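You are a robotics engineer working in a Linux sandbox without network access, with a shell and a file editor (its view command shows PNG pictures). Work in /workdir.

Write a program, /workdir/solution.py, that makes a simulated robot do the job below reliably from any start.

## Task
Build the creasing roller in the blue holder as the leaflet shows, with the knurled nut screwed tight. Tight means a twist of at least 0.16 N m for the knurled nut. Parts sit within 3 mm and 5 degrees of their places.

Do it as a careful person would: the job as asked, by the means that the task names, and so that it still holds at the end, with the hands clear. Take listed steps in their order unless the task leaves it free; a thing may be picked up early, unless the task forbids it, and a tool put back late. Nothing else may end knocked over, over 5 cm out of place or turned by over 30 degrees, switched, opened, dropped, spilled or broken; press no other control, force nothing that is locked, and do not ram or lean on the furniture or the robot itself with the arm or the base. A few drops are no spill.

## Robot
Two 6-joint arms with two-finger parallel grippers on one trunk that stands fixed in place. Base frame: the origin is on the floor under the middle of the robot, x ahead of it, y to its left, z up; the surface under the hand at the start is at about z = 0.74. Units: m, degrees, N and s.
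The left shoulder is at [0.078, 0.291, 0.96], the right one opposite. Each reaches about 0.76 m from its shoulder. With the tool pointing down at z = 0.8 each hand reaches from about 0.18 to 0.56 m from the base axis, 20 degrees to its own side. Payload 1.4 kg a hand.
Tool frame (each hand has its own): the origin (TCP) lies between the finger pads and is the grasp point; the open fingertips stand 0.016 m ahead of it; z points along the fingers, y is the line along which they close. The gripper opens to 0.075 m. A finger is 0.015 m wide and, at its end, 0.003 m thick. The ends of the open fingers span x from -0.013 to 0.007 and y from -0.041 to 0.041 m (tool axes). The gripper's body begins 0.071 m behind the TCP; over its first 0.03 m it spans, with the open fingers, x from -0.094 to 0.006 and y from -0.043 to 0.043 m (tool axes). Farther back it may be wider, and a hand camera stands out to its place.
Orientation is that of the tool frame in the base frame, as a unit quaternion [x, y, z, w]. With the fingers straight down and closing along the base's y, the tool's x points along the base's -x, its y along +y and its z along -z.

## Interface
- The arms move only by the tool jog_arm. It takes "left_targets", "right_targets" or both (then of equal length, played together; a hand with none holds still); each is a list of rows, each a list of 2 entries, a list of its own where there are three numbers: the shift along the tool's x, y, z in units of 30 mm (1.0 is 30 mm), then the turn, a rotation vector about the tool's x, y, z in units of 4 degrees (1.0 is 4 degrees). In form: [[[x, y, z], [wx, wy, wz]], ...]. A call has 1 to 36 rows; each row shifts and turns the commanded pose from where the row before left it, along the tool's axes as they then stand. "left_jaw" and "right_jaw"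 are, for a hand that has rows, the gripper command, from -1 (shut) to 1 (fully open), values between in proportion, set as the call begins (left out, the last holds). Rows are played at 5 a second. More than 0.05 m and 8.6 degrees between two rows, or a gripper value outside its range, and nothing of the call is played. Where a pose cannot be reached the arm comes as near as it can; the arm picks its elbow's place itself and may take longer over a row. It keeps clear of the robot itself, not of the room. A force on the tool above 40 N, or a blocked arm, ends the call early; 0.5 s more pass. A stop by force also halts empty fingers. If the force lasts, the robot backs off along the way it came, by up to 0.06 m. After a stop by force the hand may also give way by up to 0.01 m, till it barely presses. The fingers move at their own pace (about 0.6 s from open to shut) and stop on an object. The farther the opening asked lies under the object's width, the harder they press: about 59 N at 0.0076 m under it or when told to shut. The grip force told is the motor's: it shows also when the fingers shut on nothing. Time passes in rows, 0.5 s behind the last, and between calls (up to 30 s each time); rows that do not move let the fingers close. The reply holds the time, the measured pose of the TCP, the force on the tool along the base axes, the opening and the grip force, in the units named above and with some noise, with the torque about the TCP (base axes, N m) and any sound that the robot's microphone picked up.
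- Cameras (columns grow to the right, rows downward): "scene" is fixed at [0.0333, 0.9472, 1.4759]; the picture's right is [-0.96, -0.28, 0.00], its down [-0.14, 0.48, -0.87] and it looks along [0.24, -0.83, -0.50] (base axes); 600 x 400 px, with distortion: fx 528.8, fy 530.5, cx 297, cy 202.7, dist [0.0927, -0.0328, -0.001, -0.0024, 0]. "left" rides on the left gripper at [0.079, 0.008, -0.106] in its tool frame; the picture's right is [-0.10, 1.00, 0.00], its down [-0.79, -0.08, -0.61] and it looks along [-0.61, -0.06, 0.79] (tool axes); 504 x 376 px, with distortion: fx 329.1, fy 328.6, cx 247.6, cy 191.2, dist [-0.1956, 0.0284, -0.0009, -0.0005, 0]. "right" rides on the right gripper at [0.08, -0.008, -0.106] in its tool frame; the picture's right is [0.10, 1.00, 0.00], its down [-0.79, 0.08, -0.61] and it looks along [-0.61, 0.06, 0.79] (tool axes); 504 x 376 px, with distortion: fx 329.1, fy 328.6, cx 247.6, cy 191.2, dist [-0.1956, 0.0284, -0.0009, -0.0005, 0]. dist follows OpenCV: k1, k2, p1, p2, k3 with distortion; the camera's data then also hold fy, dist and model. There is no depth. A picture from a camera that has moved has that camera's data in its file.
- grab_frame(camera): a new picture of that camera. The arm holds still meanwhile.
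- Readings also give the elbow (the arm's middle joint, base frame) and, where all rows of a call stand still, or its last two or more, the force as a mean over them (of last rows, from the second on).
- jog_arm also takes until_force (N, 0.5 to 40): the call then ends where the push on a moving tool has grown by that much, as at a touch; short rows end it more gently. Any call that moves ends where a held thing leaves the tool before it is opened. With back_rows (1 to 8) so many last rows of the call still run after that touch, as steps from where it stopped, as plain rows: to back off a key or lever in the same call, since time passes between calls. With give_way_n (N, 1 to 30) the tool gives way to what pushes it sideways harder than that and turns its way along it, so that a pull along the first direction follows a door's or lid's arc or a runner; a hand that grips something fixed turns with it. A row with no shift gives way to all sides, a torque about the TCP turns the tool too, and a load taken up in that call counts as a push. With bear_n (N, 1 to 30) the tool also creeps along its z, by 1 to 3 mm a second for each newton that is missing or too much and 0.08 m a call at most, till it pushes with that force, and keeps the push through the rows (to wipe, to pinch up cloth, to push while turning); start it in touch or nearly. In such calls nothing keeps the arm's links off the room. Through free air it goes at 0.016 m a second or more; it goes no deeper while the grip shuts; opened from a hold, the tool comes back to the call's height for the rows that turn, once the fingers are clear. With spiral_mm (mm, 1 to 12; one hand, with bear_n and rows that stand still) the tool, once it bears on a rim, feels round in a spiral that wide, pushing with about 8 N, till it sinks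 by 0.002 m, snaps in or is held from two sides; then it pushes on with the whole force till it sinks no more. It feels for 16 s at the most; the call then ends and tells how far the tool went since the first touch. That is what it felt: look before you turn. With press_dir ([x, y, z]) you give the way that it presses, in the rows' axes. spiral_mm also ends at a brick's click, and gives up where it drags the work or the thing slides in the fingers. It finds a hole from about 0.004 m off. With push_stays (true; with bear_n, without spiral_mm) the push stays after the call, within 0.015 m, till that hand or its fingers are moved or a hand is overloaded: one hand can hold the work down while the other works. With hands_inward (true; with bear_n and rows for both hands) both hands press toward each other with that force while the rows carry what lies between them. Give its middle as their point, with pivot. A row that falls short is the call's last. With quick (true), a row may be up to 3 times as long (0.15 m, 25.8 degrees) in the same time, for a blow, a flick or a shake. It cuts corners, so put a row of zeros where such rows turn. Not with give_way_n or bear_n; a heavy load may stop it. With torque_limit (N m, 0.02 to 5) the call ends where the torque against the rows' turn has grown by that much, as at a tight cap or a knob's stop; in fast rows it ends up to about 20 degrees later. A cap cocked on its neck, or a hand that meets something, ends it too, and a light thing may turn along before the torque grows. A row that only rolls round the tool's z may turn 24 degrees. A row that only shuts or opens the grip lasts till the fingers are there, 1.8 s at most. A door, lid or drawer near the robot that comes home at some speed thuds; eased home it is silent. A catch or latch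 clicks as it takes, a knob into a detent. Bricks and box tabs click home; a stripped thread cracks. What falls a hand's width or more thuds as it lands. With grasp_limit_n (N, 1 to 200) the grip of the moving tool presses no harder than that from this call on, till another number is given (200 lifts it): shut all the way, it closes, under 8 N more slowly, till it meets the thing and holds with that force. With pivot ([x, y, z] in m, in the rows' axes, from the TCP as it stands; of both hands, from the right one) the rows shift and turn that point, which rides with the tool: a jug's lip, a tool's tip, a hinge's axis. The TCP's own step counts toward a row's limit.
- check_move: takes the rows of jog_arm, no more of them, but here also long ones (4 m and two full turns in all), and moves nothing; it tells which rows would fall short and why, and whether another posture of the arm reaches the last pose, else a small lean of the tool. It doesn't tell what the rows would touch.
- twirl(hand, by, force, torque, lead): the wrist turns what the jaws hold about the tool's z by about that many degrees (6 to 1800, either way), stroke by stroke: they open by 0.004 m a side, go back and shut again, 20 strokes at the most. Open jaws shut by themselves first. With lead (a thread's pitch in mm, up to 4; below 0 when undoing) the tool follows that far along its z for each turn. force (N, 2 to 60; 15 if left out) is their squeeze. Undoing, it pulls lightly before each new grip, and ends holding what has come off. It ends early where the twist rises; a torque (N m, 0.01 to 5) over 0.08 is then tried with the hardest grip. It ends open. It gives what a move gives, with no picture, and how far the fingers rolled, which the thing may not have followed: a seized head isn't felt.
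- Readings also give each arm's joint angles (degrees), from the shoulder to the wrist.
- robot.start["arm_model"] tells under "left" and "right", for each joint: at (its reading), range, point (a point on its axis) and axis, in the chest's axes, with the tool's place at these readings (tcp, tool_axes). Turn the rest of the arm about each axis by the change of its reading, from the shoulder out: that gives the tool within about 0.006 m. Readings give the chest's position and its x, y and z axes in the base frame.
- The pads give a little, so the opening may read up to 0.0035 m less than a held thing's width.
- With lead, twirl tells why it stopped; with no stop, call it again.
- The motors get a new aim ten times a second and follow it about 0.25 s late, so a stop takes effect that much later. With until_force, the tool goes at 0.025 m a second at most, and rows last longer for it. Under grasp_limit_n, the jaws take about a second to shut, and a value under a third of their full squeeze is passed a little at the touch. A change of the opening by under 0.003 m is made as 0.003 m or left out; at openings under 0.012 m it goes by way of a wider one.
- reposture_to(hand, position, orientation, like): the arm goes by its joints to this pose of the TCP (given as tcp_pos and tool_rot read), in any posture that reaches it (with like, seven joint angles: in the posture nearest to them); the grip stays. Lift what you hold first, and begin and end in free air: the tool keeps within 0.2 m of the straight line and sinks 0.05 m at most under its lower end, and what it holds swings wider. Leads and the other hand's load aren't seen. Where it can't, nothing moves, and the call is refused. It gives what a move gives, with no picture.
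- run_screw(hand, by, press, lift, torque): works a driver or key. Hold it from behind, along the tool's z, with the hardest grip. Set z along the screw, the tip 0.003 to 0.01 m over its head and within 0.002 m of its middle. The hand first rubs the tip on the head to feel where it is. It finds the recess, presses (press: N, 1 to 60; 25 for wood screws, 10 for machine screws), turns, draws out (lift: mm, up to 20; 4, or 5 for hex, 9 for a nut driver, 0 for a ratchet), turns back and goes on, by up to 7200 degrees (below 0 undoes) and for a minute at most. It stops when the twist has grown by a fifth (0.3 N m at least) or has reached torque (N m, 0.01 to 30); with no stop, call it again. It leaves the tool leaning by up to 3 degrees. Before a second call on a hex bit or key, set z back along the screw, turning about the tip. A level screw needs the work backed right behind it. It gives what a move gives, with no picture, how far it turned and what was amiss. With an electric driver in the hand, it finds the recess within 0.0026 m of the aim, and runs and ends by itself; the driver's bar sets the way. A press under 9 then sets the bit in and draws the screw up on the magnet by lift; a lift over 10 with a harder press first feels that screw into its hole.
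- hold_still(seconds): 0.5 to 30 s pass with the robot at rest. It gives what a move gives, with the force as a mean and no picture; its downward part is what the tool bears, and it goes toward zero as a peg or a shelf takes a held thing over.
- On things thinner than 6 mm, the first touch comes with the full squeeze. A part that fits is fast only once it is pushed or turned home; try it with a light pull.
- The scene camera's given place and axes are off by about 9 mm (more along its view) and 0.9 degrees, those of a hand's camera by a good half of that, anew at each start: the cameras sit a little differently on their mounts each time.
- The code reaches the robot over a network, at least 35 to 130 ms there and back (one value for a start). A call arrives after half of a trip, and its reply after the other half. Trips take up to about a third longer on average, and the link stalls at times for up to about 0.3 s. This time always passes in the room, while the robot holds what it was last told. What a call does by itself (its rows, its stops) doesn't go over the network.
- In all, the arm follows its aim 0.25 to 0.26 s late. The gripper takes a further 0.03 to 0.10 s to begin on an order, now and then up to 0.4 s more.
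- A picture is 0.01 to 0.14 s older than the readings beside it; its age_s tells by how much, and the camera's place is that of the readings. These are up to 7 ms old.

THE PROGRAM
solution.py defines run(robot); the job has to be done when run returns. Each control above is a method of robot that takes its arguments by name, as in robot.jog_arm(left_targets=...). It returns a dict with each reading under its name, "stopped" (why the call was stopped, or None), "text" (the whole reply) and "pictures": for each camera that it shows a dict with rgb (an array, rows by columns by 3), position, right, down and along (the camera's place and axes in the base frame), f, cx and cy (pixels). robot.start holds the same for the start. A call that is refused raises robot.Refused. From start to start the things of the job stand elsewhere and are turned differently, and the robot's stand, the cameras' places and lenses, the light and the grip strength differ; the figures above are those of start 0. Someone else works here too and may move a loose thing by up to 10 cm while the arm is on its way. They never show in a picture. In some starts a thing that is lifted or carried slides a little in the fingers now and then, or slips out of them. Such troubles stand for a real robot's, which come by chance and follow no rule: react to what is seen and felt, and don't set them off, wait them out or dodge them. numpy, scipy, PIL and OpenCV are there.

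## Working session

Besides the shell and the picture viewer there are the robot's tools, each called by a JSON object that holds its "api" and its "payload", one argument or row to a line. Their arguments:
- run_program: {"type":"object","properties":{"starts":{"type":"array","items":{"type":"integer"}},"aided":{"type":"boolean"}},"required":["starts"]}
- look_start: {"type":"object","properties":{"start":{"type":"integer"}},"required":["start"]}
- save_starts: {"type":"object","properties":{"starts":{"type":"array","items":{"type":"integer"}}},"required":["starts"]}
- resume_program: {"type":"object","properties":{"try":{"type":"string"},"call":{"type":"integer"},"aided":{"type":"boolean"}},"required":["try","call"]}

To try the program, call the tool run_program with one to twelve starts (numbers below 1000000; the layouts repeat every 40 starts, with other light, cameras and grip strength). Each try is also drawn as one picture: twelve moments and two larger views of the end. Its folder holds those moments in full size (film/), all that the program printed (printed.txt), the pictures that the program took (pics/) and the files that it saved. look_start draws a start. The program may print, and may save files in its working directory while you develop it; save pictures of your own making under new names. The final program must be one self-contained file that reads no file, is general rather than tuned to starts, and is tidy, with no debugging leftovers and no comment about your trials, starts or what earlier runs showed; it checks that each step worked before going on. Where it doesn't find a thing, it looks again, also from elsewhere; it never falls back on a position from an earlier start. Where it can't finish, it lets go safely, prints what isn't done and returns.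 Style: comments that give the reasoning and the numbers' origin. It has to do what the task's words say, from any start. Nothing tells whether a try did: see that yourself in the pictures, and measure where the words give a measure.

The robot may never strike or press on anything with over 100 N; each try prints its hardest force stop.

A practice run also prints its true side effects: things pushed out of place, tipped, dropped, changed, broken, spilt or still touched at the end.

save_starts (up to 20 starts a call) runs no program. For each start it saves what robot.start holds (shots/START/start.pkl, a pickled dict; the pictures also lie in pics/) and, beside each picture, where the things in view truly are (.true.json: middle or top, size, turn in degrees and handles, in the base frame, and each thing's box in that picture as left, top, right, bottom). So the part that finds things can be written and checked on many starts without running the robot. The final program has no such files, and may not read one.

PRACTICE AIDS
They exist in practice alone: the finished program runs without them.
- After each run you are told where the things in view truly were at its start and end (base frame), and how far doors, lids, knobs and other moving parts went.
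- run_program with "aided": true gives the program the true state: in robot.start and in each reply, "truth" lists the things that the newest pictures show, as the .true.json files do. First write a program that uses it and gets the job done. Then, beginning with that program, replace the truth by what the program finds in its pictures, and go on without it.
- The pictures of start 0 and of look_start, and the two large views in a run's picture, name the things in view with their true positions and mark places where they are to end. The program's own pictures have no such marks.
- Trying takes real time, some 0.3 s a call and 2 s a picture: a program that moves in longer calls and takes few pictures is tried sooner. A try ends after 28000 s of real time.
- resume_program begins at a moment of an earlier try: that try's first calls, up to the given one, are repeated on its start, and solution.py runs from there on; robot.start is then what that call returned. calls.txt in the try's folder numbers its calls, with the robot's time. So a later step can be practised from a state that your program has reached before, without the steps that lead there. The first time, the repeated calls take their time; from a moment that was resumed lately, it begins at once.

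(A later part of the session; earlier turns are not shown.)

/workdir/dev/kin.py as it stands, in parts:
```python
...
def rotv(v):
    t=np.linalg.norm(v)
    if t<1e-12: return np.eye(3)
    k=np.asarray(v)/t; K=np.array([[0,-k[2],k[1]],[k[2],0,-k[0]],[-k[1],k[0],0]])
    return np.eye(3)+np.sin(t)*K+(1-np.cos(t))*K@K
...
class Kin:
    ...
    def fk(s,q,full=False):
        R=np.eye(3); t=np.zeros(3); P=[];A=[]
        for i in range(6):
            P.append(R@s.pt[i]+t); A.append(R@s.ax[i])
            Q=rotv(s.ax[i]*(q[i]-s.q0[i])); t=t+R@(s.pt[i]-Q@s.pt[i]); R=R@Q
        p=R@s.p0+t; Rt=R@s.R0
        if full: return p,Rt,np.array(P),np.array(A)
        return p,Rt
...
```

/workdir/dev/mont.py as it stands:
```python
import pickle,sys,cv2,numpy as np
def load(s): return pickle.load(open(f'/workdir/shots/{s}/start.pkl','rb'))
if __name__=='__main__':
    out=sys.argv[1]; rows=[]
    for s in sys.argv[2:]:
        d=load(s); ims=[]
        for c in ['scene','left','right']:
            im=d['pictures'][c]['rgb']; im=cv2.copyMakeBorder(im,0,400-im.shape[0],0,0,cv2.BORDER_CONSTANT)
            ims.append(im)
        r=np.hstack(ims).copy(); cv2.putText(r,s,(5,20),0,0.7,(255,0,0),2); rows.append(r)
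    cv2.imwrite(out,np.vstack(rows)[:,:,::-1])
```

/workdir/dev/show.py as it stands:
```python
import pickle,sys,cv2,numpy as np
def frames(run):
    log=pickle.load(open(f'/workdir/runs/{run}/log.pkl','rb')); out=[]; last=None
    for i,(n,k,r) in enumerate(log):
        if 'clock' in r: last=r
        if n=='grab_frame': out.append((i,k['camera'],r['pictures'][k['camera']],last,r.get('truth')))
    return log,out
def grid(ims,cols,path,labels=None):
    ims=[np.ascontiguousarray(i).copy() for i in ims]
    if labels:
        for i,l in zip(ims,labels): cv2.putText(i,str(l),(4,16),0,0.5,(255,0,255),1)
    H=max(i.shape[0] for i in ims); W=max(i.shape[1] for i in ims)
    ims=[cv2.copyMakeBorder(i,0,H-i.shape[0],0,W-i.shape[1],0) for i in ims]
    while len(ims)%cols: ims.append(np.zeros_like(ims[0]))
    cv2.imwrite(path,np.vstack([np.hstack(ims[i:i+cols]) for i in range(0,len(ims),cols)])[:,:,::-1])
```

View /workdir/v/a.png

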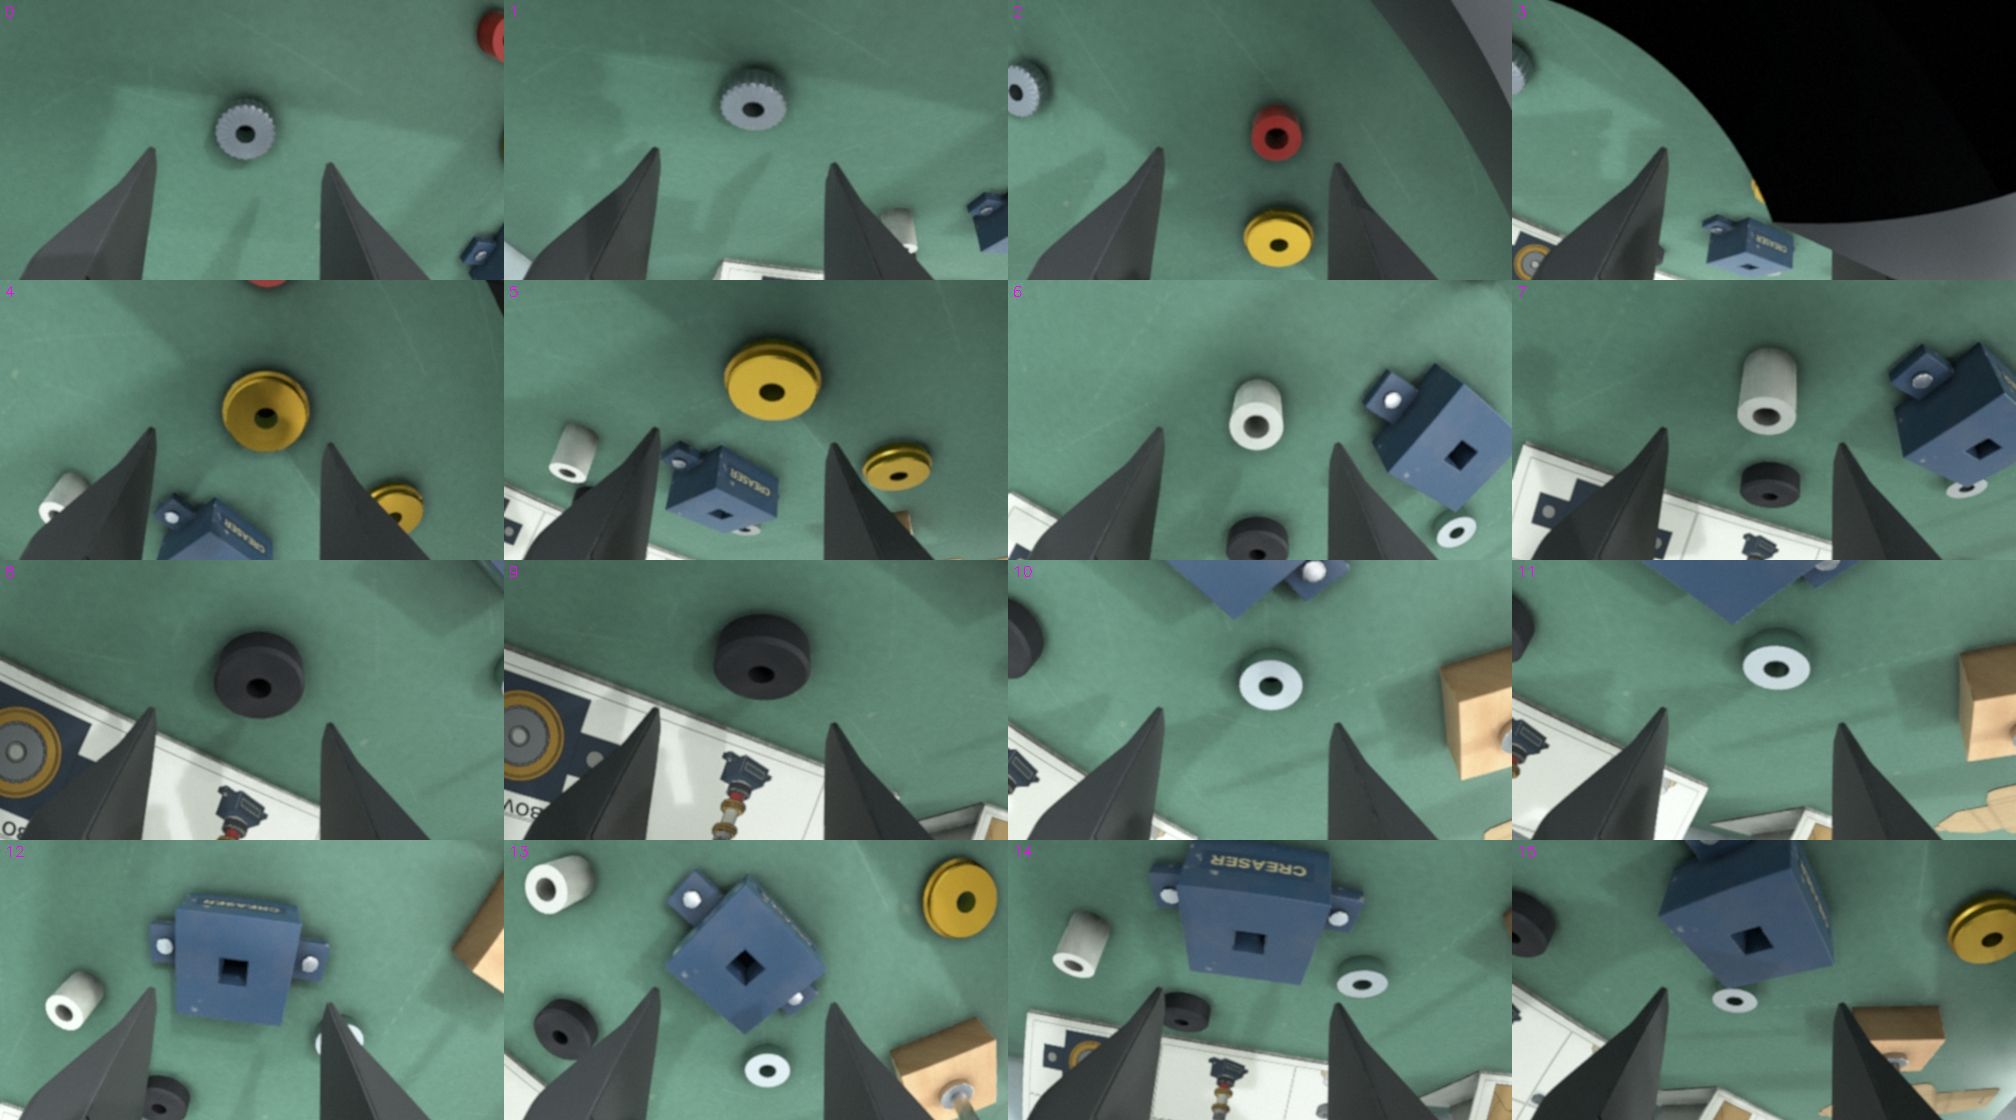

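View /workdir/v/b.png

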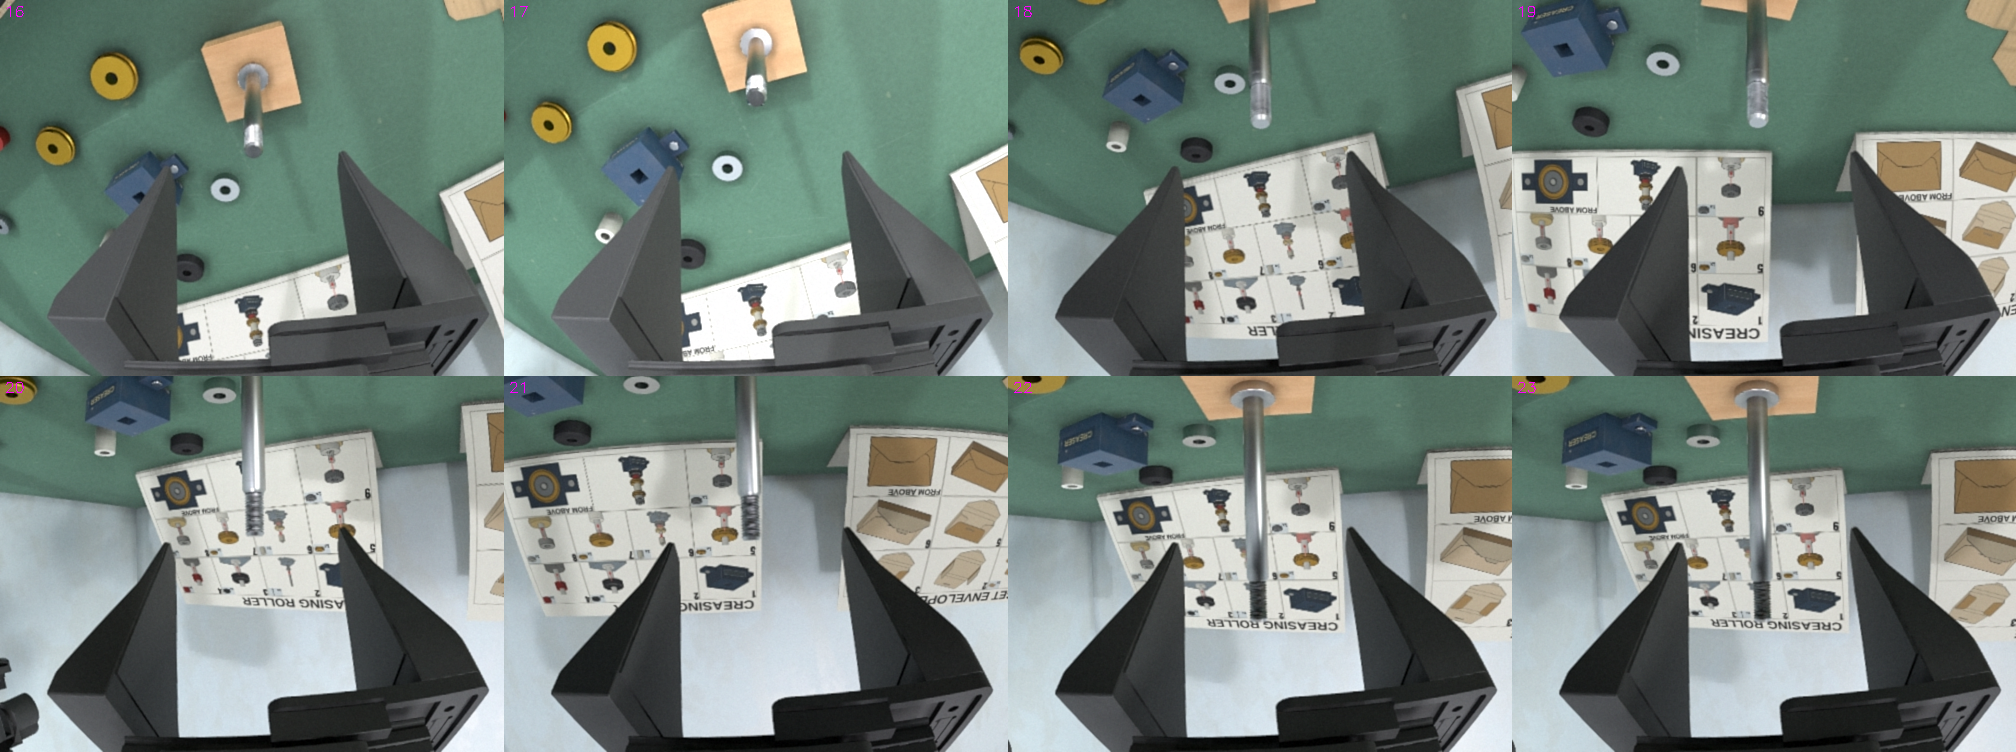

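```bash
cd /workdir; python3 - <<'E'
import sys; sys.path.insert(0,'/workdir/dev')
from show import *
log,fr=frames('006_start8')
def crop(i,x,y,w=50,s=5): return cv2.resize(fr[i][2]['rgb'][max(0,y-w):y+w,x-w:x+w],None,fx=s,fy=s,interpolation=cv2.INTER_CUBIC)
grid([crop(16,252,120),crop(17,252,70),crop(18,252,90),crop(20,254,120),crop(22,250,205),crop(22,246,40),crop(12,233,130),crop(0,245,130),crop(5,268,100,55,4.5)],3,'/workdir/v/a.png')
E
```

```text
(no output)
```

View /workdir/v/a.png

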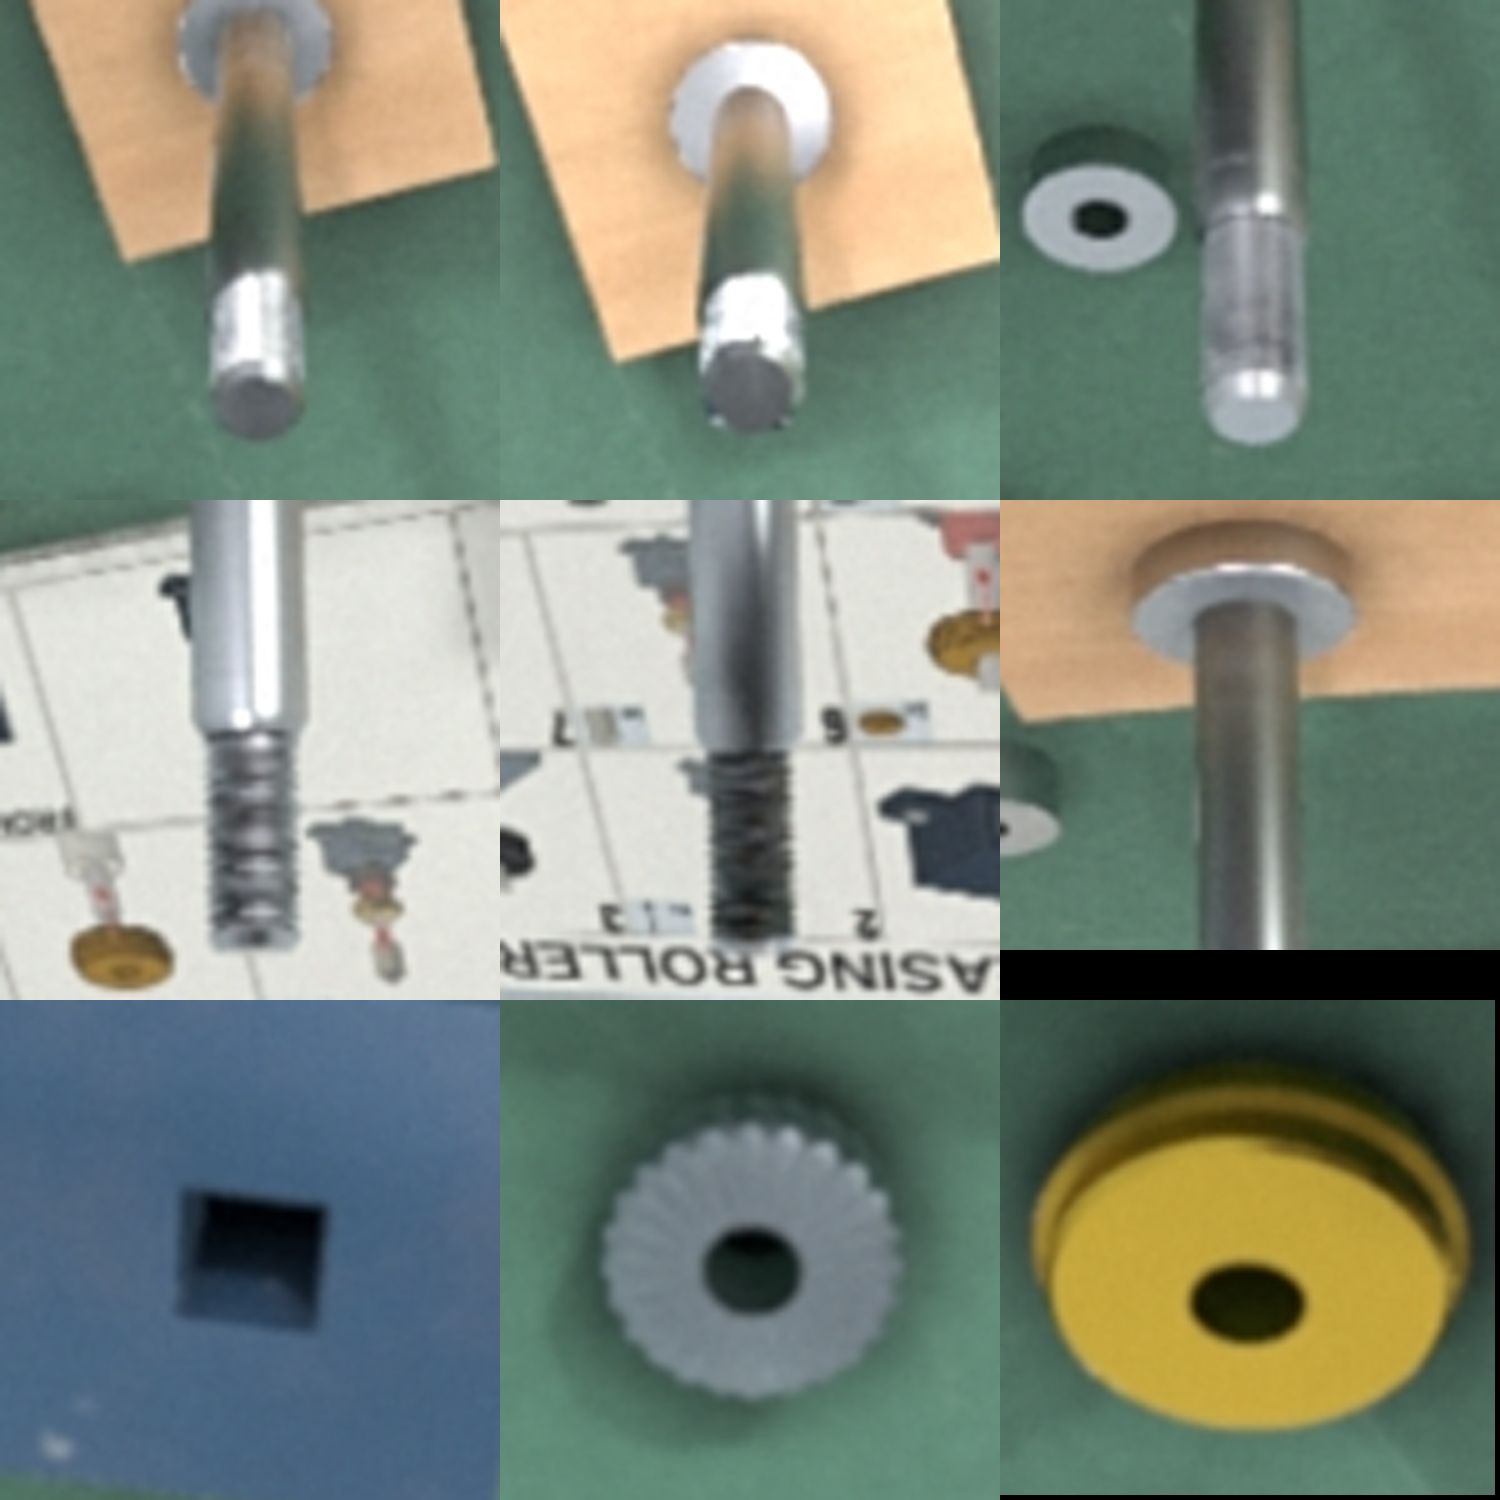

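```bash
cd /workdir; cat > dev/vis0.py <<'E'
import numpy as np, cv2
from kin import rotv, logR
from scipy.optimize import least_squares
from scipy import ndimage as ndi
class Cam:
    def __init__(s,pic,pos=None,R=None):
        s.pic=pic; s.rgb=pic['rgb']; s.f=np.array([pic['f'],pic['fy']]); s.c=np.array([pic['cx'],pic['cy']]); s.d=np.array(pic['dist'],float)
        s.pos=np.array(pic['position']) if pos is None else pos
        if R is None:
            U,_,V=np.linalg.svd(np.array([pic['right'],pic['down'],pic['along']]).T); R=U@V
        s.R=R
    def moved(s,pos,R): return Cam(s.pic,pos,R)
    def pix(s,P):
        x=P[...,0]/P[...,2]; y=P[...,1]/P[...,2]; r2=x*x+y*y; k1,k2,p1,p2,k3=s.d
        k=1+r2*(k1+r2*(k2+r2*k3))
        return np.stack([x*k+2*p1*x*y+p2*(r2+2*x*x),y*k+p1*(r2+2*y*y)+2*p2*x*y],-1)*s.f+s.c
    def project(s,P): return s.pix((np.asarray(P)-s.pos)@s.R)
    def ray(s,uv):
        uv=np.asarray(uv,float); n=(uv-s.c)/s.f; P=np.concatenate([n,np.ones(n.shape[:-1]+(1,))],-1)
        for _ in range(15): P[...,:2]+=(uv-s.pix(P))/s.f
        return P@s.R.T
    def at_z(s,uv,z):
        d=s.ray(uv); return s.pos+d*((z-s.pos[2])/d[...,2])[...,None]
def sample(img,uv):
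    sh=uv.shape[:-1]; m=uv.reshape(-1,2)
    out=np.stack([ndi.map_coordinates(img[...,c],[m[:,1],m[:,0]],order=1,mode='nearest') for c in range(img.shape[2])],-1)
    return out.reshape(sh+(img.shape[2],))
E
python3 - <<'E'
import sys; sys.path.insert(0,'/workdir/dev')
from show import *
from vis0 import *
from mont import load
# colour statistics: rectified views + chroma images
ims=[]
for s in (0,3,7,14,23,30):
    rgb=load(s)['pictures']['left']['rgb'].astype(np.float32)
    L=np.log(cv2.GaussianBlur(rgb,(0,0),0.8)+6)
    g=L[...,1]-0.5*(L[...,0]+L[...,2]); b=L[...,2]-L[...,0]
    print(s,np.median(g[:150]),np.median(b[:150]),np.percentile(g[:150],[15,85]))
    ims+= [rgb.astype(np.uint8),cv2.applyColorMap(np.clip((g+0.1)*500,0,255).astype(np.uint8),cv2.COLORMAP_TURBO)[...,::-1]]
grid(ims,4,'/workdir/v/a.png')
E
```

```text
0 0.20311904 0.0013275146 [0.06850255 0.2213733 ]
3 0.19573164 0.085390806 [0.06201928 0.22387099]
7 0.21238518 -0.05749011 [0.09039209 0.23649707]
14 0.21492839 0.12385154 [0.07311106 0.22752299]
23 0.20417237 0.12064433 [0.18927519 0.22741992]
30 0.21731877 0.07307577 [0.06714003 0.23571274]
```

View /workdir/v/a.png

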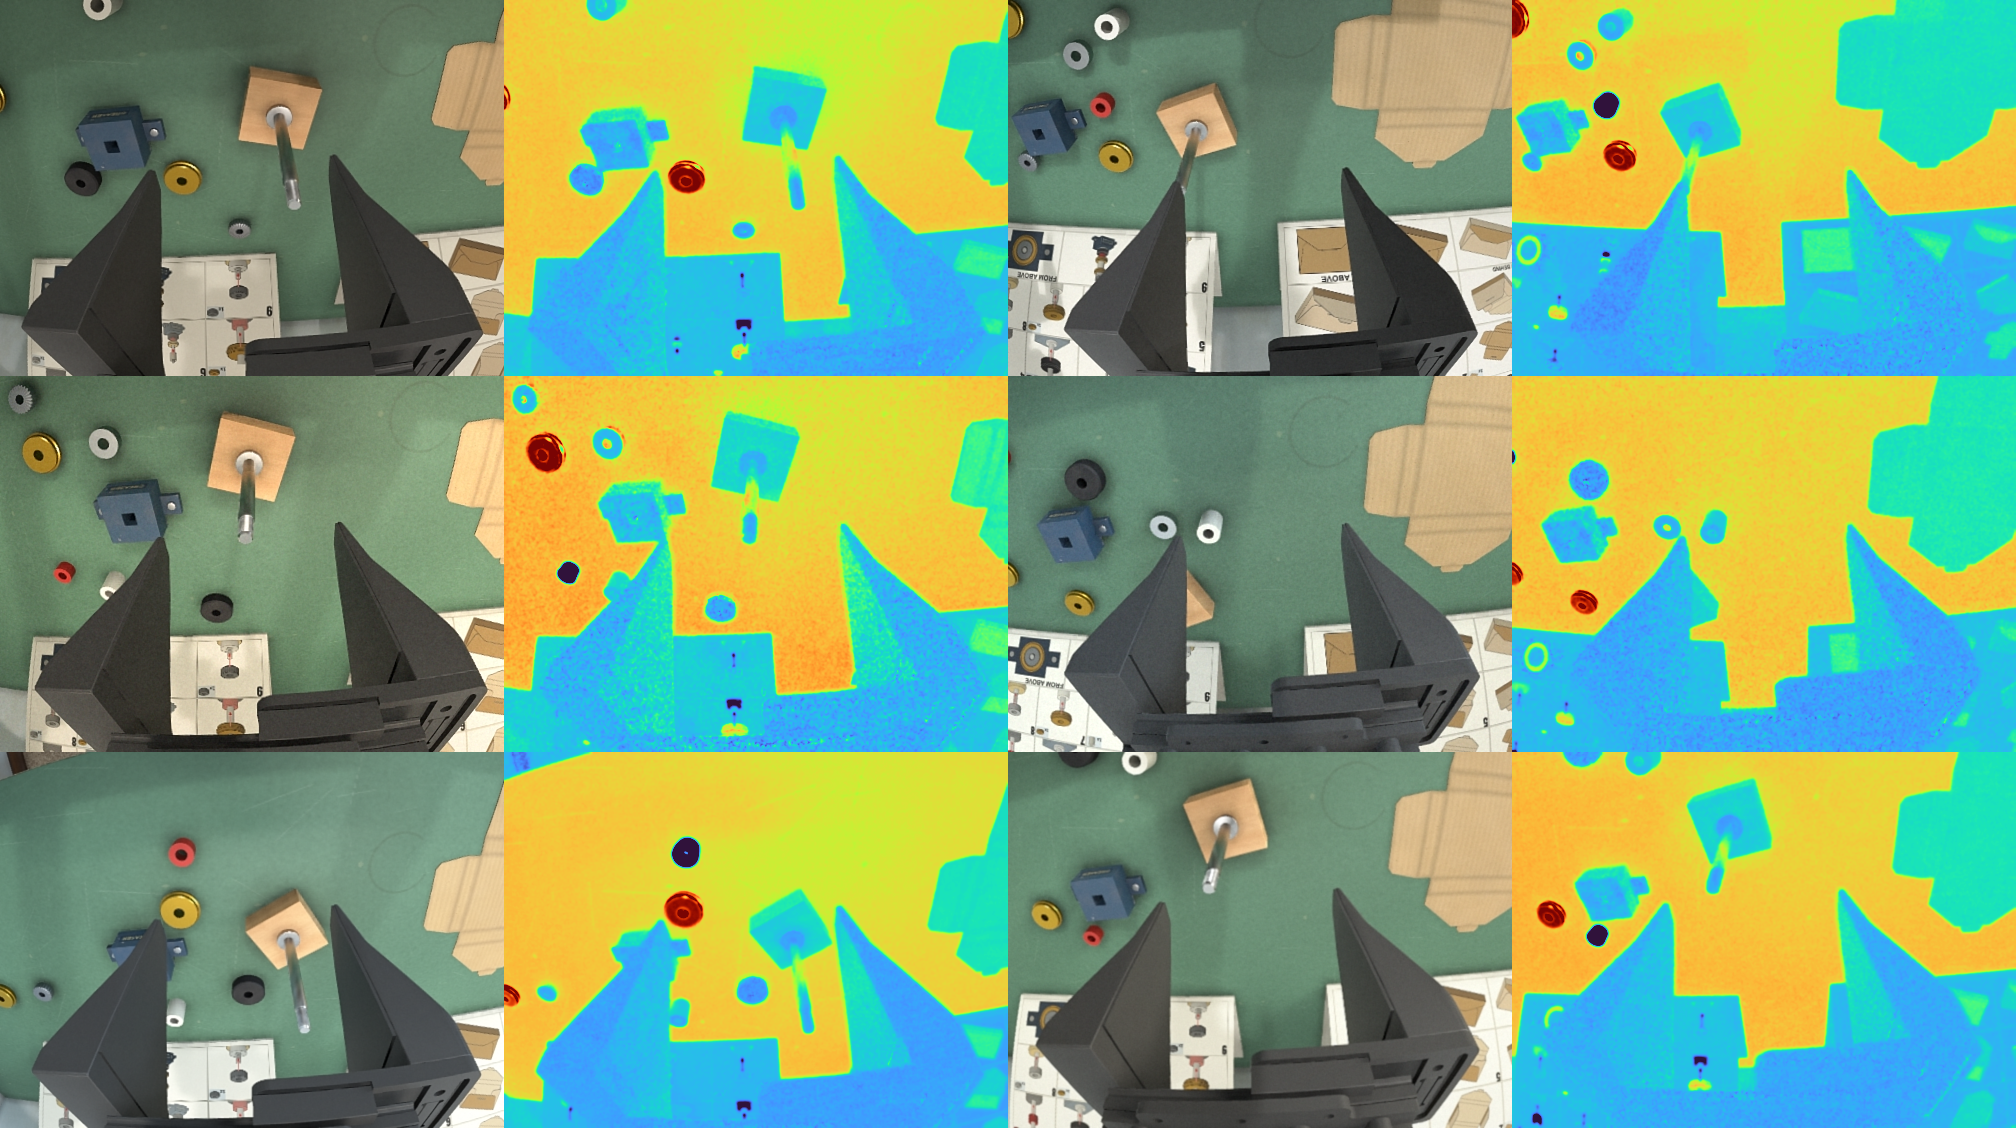

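```bash
cd /workdir; cat >> dev/vis0.py <<'E'

TABLE=0.74
def tones(rgb):
    L=np.log(cv2.GaussianBlur(rgb.astype(np.float32),(0,0),0.7)+6)
    t=np.dstack([L[...,1]-0.5*(L[...,0]+L[...,2]),L[...,2]-L[...,0],L.max(2)])
    mat=(t[...,0]>0.14)&(t[...,0]<0.30)&(np.abs(t[...,1])<0.35)
    m=np.median(t[mat],axis=0) if mat.sum()>500 else np.array([0.2,0.05,4.7])
    t[...,1:]-=m[1:].astype(np.float32)
    return t
def plan(cam,t,z,box=(0.13,0.75,-0.5,0.5),res=0.001):
    xs=np.arange(box[0],box[1],res); ys=np.arange(box[2],box[3],res)
    P=np.stack(np.broadcast_arrays(xs[:,None],ys[None,:],z),-1)
    C=((P-cam.pos)@cam.R).astype(np.float32); ok=(C[...,2]>0.03)&(C[...,0]**2+C[...,1]**2<(1.3*C[...,2])**2)
    C[~ok]=(0,0,1); uv=cam.pix(C).astype(np.float32); h,w=t.shape[:2]
    ok&=(uv[...,0]>1)&(uv[...,0]<w-2)&(uv[...,1]>1)&(uv[...,1]<h-2)
    return cv2.remap(t,uv[...,0],uv[...,1],cv2.INTER_LINEAR,borderMode=cv2.BORDER_REPLICATE),ok,P
def bores(cam,z=0.757):
    t=tones(cam.rgb); im,ok,P=plan(cam,t,z)
    sm=cv2.GaussianBlur(im,(0,0),1.2); core=cv2.GaussianBlur(im[...,2],(0,0),2.0)
    offs=[(int(round(9.5*np.cos(a))),int(round(9.5*np.sin(a)))) for a in np.arange(12)*np.pi/6]
    ring=np.array([np.roll(sm,o,(0,1)) for o in offs]); 
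    okk=cv2.erode(ok.astype(np.uint8),np.ones((21,21)))>0
    face=ring.mean(0)
    score=(ring[...,2].min(0)-core)*okk
    pk=(score==ndi.maximum_filter(score,15))&(score>0.12)
    out=[]
    for i,j in zip(*np.nonzero(pk)):
        out.append(dict(p=P[i,j],score=score[i,j],face=face[i,j],sd=ring[:,i,j].std(0),ij=(i,j)))
    return out,im,ok
def edges(img,uv,nrm,w,pol=0):
    s=np.arange(-w-1,w+1.01,0.5)
    pr=sample(img,uv[:,None]+s[None,:,None]*nrm[:,None])
    d=pr[:,2:]-pr[:,:-2]; s=s[1:-1]
    g=np.linalg.norm(d,axis=2) if pol==0 else np.maximum(pol*d.sum(2)/np.sqrt(d.shape[2]),0)
    k=np.argmax(g[:,1:-1]*np.exp(-0.5*(s[1:-1]/(w+0.5))**2),1)+1; i=np.arange(len(k))
    for _ in range(2):
        k=np.clip(k+(g[i,k+1]>g[i,k]).astype(int)-(g[i,k-1]>g[i,k]),1,len(s)-2)
    a,b,c=g[i,k-1],g[i,k],g[i,k+1]
    off=s[k]+0.25*np.clip((a-c)/np.minimum(a-2*b+c,-1e-6),-1,1)
    return off,b
def fit_circle(cam,c,r,pol=0,ws=(4,2,1.5),n=48,arc=None):
    img=cv2.GaussianBlur(cam.rgb.astype(np.float32),(0,0),0.6)
    a=np.arange(n)*2*np.pi/n if arc is None else arc; U=np.stack([np.cos(a),np.sin(a),0*a],1); Tn=np.stack([-np.sin(a),np.cos(a),0*a],1)
    c=np.array(c,float)
    for w in ws:
        uv=cam.project(c+r*U); tg=cam.project(c+r*U+1e-4*Tn)-uv; nr=np.stack([tg[:,1],-tg[:,0]],1); nr/=np.linalg.norm(nr,axis=1)[:,None]
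        dr=cam.project(c+(r+1e-4)*U)-uv; nr*=np.sign((nr*dr).sum(1))[:,None]
        off,st=edges(img,uv,nr,w,pol)
        Jm=np.stack([((cam.project(c+r*U+1e-4*np.array(e))-uv)*nr).sum(1) for e in ((1,0,0),(0,1,0))]+[(dr*nr).sum(1)],1)/1e-4
        W0=np.minimum(st/(np.median(st)+1e-6),1); x=np.zeros(3)
        for it in range(6):
            e=off-Jm@x; W=W0/(1+(e/(0.25*w))**2) if it else W0
            x=np.linalg.solve(Jm.T@(W[:,None]*Jm)+np.eye(3),Jm.T@(W*off))
        c[:2]+=x[:2]; r+=x[2]
    return c,r,np.sqrt(np.mean((off-Jm@x)**2))
E
cat > dev/calib0.py <<'E'
import sys; sys.path.insert(0,'/workdir/dev')
from show import *
from vis0 import *
from kin import *
def obs_run(run):
    log,fr=frames(run); T=[t for t in log[0][2]['truth'] if any(k in t['name'] for k in('wheel','spacer','collar','nut'))]
    tops=np.array([[*t['centre'][:2],t['foot_top_z'][1]] for t in T]); out=[]
    for n,(i,h,pic,r,_) in enumerate(fr):
        cam=Cam(pic); B,im,ok=bores(cam); o={}
        for k,t in enumerate(T):
            best=None
            for b in B:
                g,bl,l=b['face']; nm=t['name']
                good={'creasing wheel':bl<-0.7 and g>0.2,'short spacer':g<-0.2,'feed wheel':abs(g)<0.08 and abs(bl)<0.25 and l<-0.2}.get(nm,abs(g)<0.08 and abs(bl)<0.28 and l>-0.2)
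                p=cam.at_z(cam.project(b['p']),tops[k,2]); d=np.linalg.norm(p-tops[k])
                if good and d<0.035 and b['sd'][0]<0.05 and (best is None or d<best[0]): best=(d,p)
            if best:
                c,rr,e=fit_circle(cam,best[1],0.005 if 'nut' in t['name'] else 0.0063,pol=1,ws=(3,2,1.5))
                if e<0.4: o[k]=(cam.project(c),rr,e)
        out.append((h,pic,r,o))
    return log[0][2],T,tops,out
if __name__=='__main__':
    for run in ('005_start8','005_start5','005_start27'):
        st,T,tops,out=obs_run(run); pickle.dump((st,T,tops,out),open(f'/workdir/dev/{run}.obs','wb'))
        print(run,[len(o[3]) for o in out])
        for k,t in enumerate(T): 
            v=np.array([o[3][k][1:] for o in out if k in o[3]]).reshape(-1,2); print(t['name'],len(v),np.median(v,axis=0) if len(v) else '')
E
time python3 dev/calib0.py
```

```text
005_start8 [4, 3, 3, 5, 4, 5, 4, 3, 3, 4, 3, 2, 4, 4, 3, 2, 4, 5, 2, 5, 5, 5, 4, 4, 4, 6, 2, 5, 5, 4, 4, 5, 4, 5, 4, 5, 5, 6, 6, 5, 5, 5, 6, 4, 5, 4, 6, 6, 4, 5, 5, 5, 5, 6, 4, 5, 4, 6, 5, 6, 6, 6, 5, 6, 3, 5, 4, 5, 7, 5, 4, 6, 6, 5, 6, 6, 6, 5, 5, 5, 5, 5, 5, 5]
feed wheel 46 [0.0056922  0.16807491]
short spacer 39 [0.00597253 0.12817983]
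creasing wheel 74 [0.00599881 0.13042936]
long spacer 78 [0.00588676 0.14741194]
creasing wheel 50 [0.00603791 0.13409959]
steel collar 60 [0.0061023  0.13359971]
knurled nut 45 [0.00471009 0.14884634]
005_start5 [5, 4, 4, 5, 5, 5, 5, 4, 4, 4, 5, 4, 6, 6, 4, 3, 6, 4, 5, 4, 5, 4, 5, 5, 5, 4, 4, 4, 5, 4, 4, 5, 6, 4, 5, 4, 4, 4, 3, 4, 4, 4, 5, 5, 5, 5, 5, 4, 6, 6, 4, 6, 5, 2, 5, 6, 7, 5, 5, 5, 6, 4, 5, 5, 5, 6, 4, 4, 5, 6, 4, 4, 4, 4, 5, 6, 4, 6, 5, 6, 6, 5, 5, 6]
feed wheel 43 [0.00602179 0.12087212]
short spacer 32 [0.00598958 0.12523696]
creasing wheel 56 [0.00607012 0.12728009]
long spacer 83 [0.00616854 0.1302252 ]
creasing wheel 44 [0.00614486 0.12068597]
steel collar 81 [0.00608245 0.12540523]
knurled nut 60 [0.00486642 0.12835539]
005_start27 [3, 4, 4, 4, 3, 3, 4, 3, 3, 5, 3, 4, 3, 5, 3, 6, 4, 5, 4, 3, 6, 3, 4, 3, 4, 3, 6, 3, 4, 3, 3, 3, 5, 4, 5, 3, 3, 3, 3, 3, 3, 3, 4, 5, 5, 5, 4, 5, 6, 5, 4, 4, 5, 5, 6, 5, 4, 6, 5, 5, 5, 5, 5, 4, 5, 4, 3, 3, 5, 5, 5, 5, 6, 5, 5, 6, 4, 4, 4, 5, 4, 4, 4, 4]
feed wheel 42 [0.00579161 0.14809486]
short spacer 55 [0.00589944 0.13081996]
creasing wheel 27 [0.0058782  0.13098543]
long spacer 82 [0.00593859 0.11976882]
creasing wheel 35 [0.00540924 0.14312844]
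steel collar 56 [0.00545789 0.14870739]
knurled nut 56 [0.00459856 0.12725685]
real	1m53.213s
user	1m28.914s
sys	0m16.403s
```

```bash
cd /workdir; cat > dev/calib1.py <<'E'
import sys; sys.path.insert(0,'/workdir/dev')
from show import *
from vis0 import *
from kin import *
from rig import pose
np.set_printoptions(precision=2,suppress=True,linewidth=170)
def grav(P,A,p,R):
    # rough link masses at rough centres
    ms=[(1.2,(P[1]+P[2])/2,2),(0.9,(P[2]+P[3])/2,3),(0.4,(P[3]+P[4])/2,4),(0.4,(P[4]+P[5])/2,5),(0.7,P[5]+R[:,2]*0.04,6)]
    return np.array([sum(A[j]@np.cross(c-P[j],[0,0,-9.81*m]) for m,c,n in ms if j<n) for j in range(6)])
def prep(run):
    st,T,tops,out=pickle.load(open(f'/workdir/dev/{run}.obs','rb')); K={h:Kin(st,h) for h in('left','right')}
    F=[]; prev={}
    for h,pic,r,o in out:
        q=np.radians(r[h+'_joint angles'])[J]; p,R,P,A=K[h].fk(q,True)
        d=np.sign(q-prev[h][0]) if h in prev else 0*q
        if h in prev and np.abs(q-prev[h][0]).max()<0.005: d=prev[h][1]
        prev[h]=(q,d)
        F.append(dict(h=h,cam=Cam(pic),q=q,P=P,A=A,tau=grav(P,A,p,R),dir=d,k=list(o),uv=np.array([o[k][0] for k in o]),K=K[h],p=p,R=R))
    return tops,F
def posed(f,dq,m):
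    c=f['cam']; p2,R2=f['K'].fk(f['q']+dq); D=R2@f['R'].T
    pos=p2+D@(c.pos-f['p']); R=D@c.R
    return c.moved(pos+R@m[:3],R@rotv(m[3:6]))
def fit(tops,F,flex,back,free=0):
    n=len(tops); nf=len(F)
    def un(x): return {'left':x[:24],'right':x[24:48]},x[48:48+2*n].reshape(n,2),x[48+2*n:].reshape(-1,6)
    def res(x):
        a,dl,fr=un(x); L=tops.copy(); L[:,:2]+=dl; r=[]
        for i,f in enumerate(F):
            b=a[f['h']]; dq=b[:6]+flex*b[12:18]*f['tau']+back*b[18:24]*f['dir']
            r.append(((posed(f,dq,b[6:12]).project(L[f['k']])-f['uv'])/0.2).ravel())
        pr=np.r_[[0.05]*6,[0.005]*3,[0.01]*3,[0.02]*6,[0.02]*6]
        return np.r_[np.concatenate(r),x[:24]/pr,x[24:48]/pr,dl.ravel()/0.0003]
    s=least_squares(res,np.zeros(48+2*n),loss='soft_l1',f_scale=3,x_scale=0.01,max_nfev=15)
    m=sum(2*len(f['k']) for f in F); a,dl,_=un(s.x)
    print('flex',flex,'back',back,'rms px',np.sqrt(np.mean(s.fun[:m]**2))*0.2,'med',np.median(np.abs(s.fun[:m]))*0.2)
    for h in a: print('  ',h,'off',np.degrees(a[h][:6]),'mount',a[h][6:9]*1e3,np.degrees(a[h][9:12]),'flex',np.degrees(a[h][12:18]),'back',np.degrees(a[h][18:]))
    return a,dl
if __name__=='__main__':
  for run in sys.argv[1:]:
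    tops,F=prep(run); print(run,np.array([f['tau'] for f in F]).mean(0),np.array([f['tau'] for f in F]).std(0))
    for fl,bk in((0,0),(1,0),(1,1)): fit(tops,F,fl,bk)
E
time python3 dev/calib1.py 005_start8 005_start5 005_start27
```

```text
005_start8 [0.   7.2  5.23 0.43 0.   0.  ] [0.   1.88 0.18 0.17 0.07 0.  ]
flex 0 back 0 rms px 0.8357185837188932 med 0.5152066023468365
   left off [-0.24  0.58  0.28  0.87 -0.91  1.69] mount [-2.79 -0.84 -6.58] [-0.12  0.83 -1.45] flex [ 0. -0.  0. -0. -0.  0.] back [-0. -0.  0.  0.  0. -0.]
   right off [-0.77  0.44  1.08  1.39  1.91 -0.05] mount [ 3.93  8.49 -4.96] [ 0.3  -0.16 -0.22] flex [ 0.  0.  0. -0. -0.  0.] back [-0. -0. -0. -0. -0.  0.]
flex 1 back 0 rms px 0.8976446143879303 med 0.5120968592966904
   left off [-0.41 -0.14  0.13  0.4  -0.76  1.56] mount [-3.1   3.38 -9.  ] [ 0.04  0.78 -1.32] flex [-0.    0.09  0.19 -0.24  0.04  0.  ] back [0. 0. 0. 0. 0. 0.]
   right off [-0.71 -0.07  0.11  0.88  1.63 -0.  ] mount [ 4.69  7.46 -2.97] [ 0.35 -0.27 -0.25] flex [-0.    0.    0.28  0.06 -0.24  0.  ] back [ 0. -0. -0. -0.  0.  0.]
flex 1 back 1 rms px 0.47746521698885 med 0.2797849233547609
   left off [-0.21 -1.68  1.8   0.68 -1.26  3.2 ] mount [-7.44 -0.71 -3.99] [-0.08  1.2  -0.48] flex [-0.    0.14 -0.01  0.33  2.25 -0.  ] back [-0.05 -0.01  0.    0.01  0.    0.05]
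   right off [ 0.37  0.88 -3.01  3.61  1.95 -0.17] mount [ 4.04 -2.39  2.35] [-0.4  -0.27 -0.07] flex [-0.   -0.03  0.41 -0.01  0.86  0.  ] back [-0.14 -0.01 -0.01 -0.05 -0.08 -0.04]
005_start5 [0.   7.99 5.23 0.44 0.01 0.  ] [0.   1.59 0.17 0.15 0.08 0.  ]
flex 0 back 0 rms px 0.7470354393612597 med 0.4493567300259116
   left off [-0.83  0.74 -0.08  1.01 -0.87  2.19] mount [-3.8   2.86  3.61] [ 0.35 -0.45  0.89] flex [-0.  0.  0. -0.  0.  0.] back [-0. -0. -0. -0. -0. -0.]
   right off [-0.79  0.41  0.17  0.12 -0.66  0.87] mount [ 0.97 -1.55 -1.7 ] [-0.74  0.21  0.84] flex [ 0. -0.  0.  0. -0.  0.] back [ 0.  0. -0.  0. -0.  0.]
flex 1 back 0 rms px 0.6749867592724615 med 0.39659088106972007
   left off [-0.62 -1.04  0.96  0.96 -0.95  1.12] mount [-7.18  0.64  9.01] [ 0.42  0.4  -0.11] flex [-0.    0.09 -0.08  0.67  1.56 -0.  ] back [ 0.  0. -0. -0.  0. -0.]
   right off [-0.58 -1.57  1.9  -0.22 -0.7   0.82] mount [ 1.54 -1.43  2.38] [-0.43  0.06  0.95] flex [-0.    0.13 -0.15  0.65  0.86  0.  ] back [ 0. -0. -0.  0.  0. -0.]
flex 1 back 1 rms px 0.5130697065977026 med 0.2708656099227369
   left off [-0.64 -0.26  0.9   0.85 -0.89  2.52] mount [-5.06  1.26  6.5 ] [ 0.35 -0.27  0.94] flex [ 0.    0.06 -0.11  0.46  1.11 -0.  ] back [-0.14 -0.01 -0.01  0.01 -0.07 -0.02]
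   right off [-0.48 -1.02  4.05  0.21 -0.59  1.31] mount [ 1.45 -3.89  4.23] [-0.74  0.21  0.45] flex [ 0.    0.08 -0.7   1.2   1.97  0.  ] back [-0.1   0.04  0.03 -0.05 -0.07  0.01]
005_start27 [ 0.    7.35  5.23  0.43 -0.   -0.  ] [0.   1.94 0.16 0.16 0.07 0.  ]
flex 0 back 0 rms px 0.608191741915274 med 0.35387364524113707
   left off [-0.5   0.52  0.36 -0.27 -0.43 -4.15] mount [1.81 2.27 4.47] [-0.2   0.57 -0.7 ] flex [ 0. -0. -0. -0. -0. -0.] back [-0. -0. -0.  0. -0.  0.]
   right off [ 0.03  1.24 -0.25 -1.26 -1.61 -1.76] mount [ 1.79  2.32 -2.73] [-0.53  0.14  0.33] flex [ 0. -0.  0.  0. -0. -0.] back [-0.  0.  0.  0. -0. -0.]
flex 1 back 0 rms px 0.5980924011599077 med 0.33855964938348393
   left off [-0.27  0.41 -0.31  0.02 -0.39 -1.91] mount [6.05 0.24 6.94] [-0.22 -0.67  0.97] flex [ 0.    0.01  0.04  0.36 -0.02  0.  ] back [-0.  0.  0. -0. -0.  0.]
   right off [-0.06  0.36  0.67 -1.4  -1.6  -0.92] mount [ 0.51  1.97 -1.04] [-0.56  0.61 -0.39] flex [ 0.    0.04 -0.07  0.13  1.1   0.  ] back [ 0. -0. -0. -0.  0.  0.]
flex 1 back 1 rms px 0.323778573393153 med 0.1910593938924876
   left off [-0.38  0.39 -0.28 -0.15 -0.46 -1.58] mount [5.59 0.78 7.59] [-0.15 -0.72  1.31] flex [-0.    0.03  0.05  0.31  0.32  0.  ] back [-0.14 -0.04 -0.01  0.   -0.04 -0.03]
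   right off [-0.24  0.15 -0.16 -1.25 -1.75 -0.99] mount [1.29 0.49 1.8 ] [-0.39  0.63 -0.73] flex [-0.    0.05  0.06  0.07  0.8  -0.  ] back [-0.12 -0.02 -0.02 -0.01 -0.06 -0.01]
real	3m24.488s
user	3m30.458s
sys	0m0.542s
```

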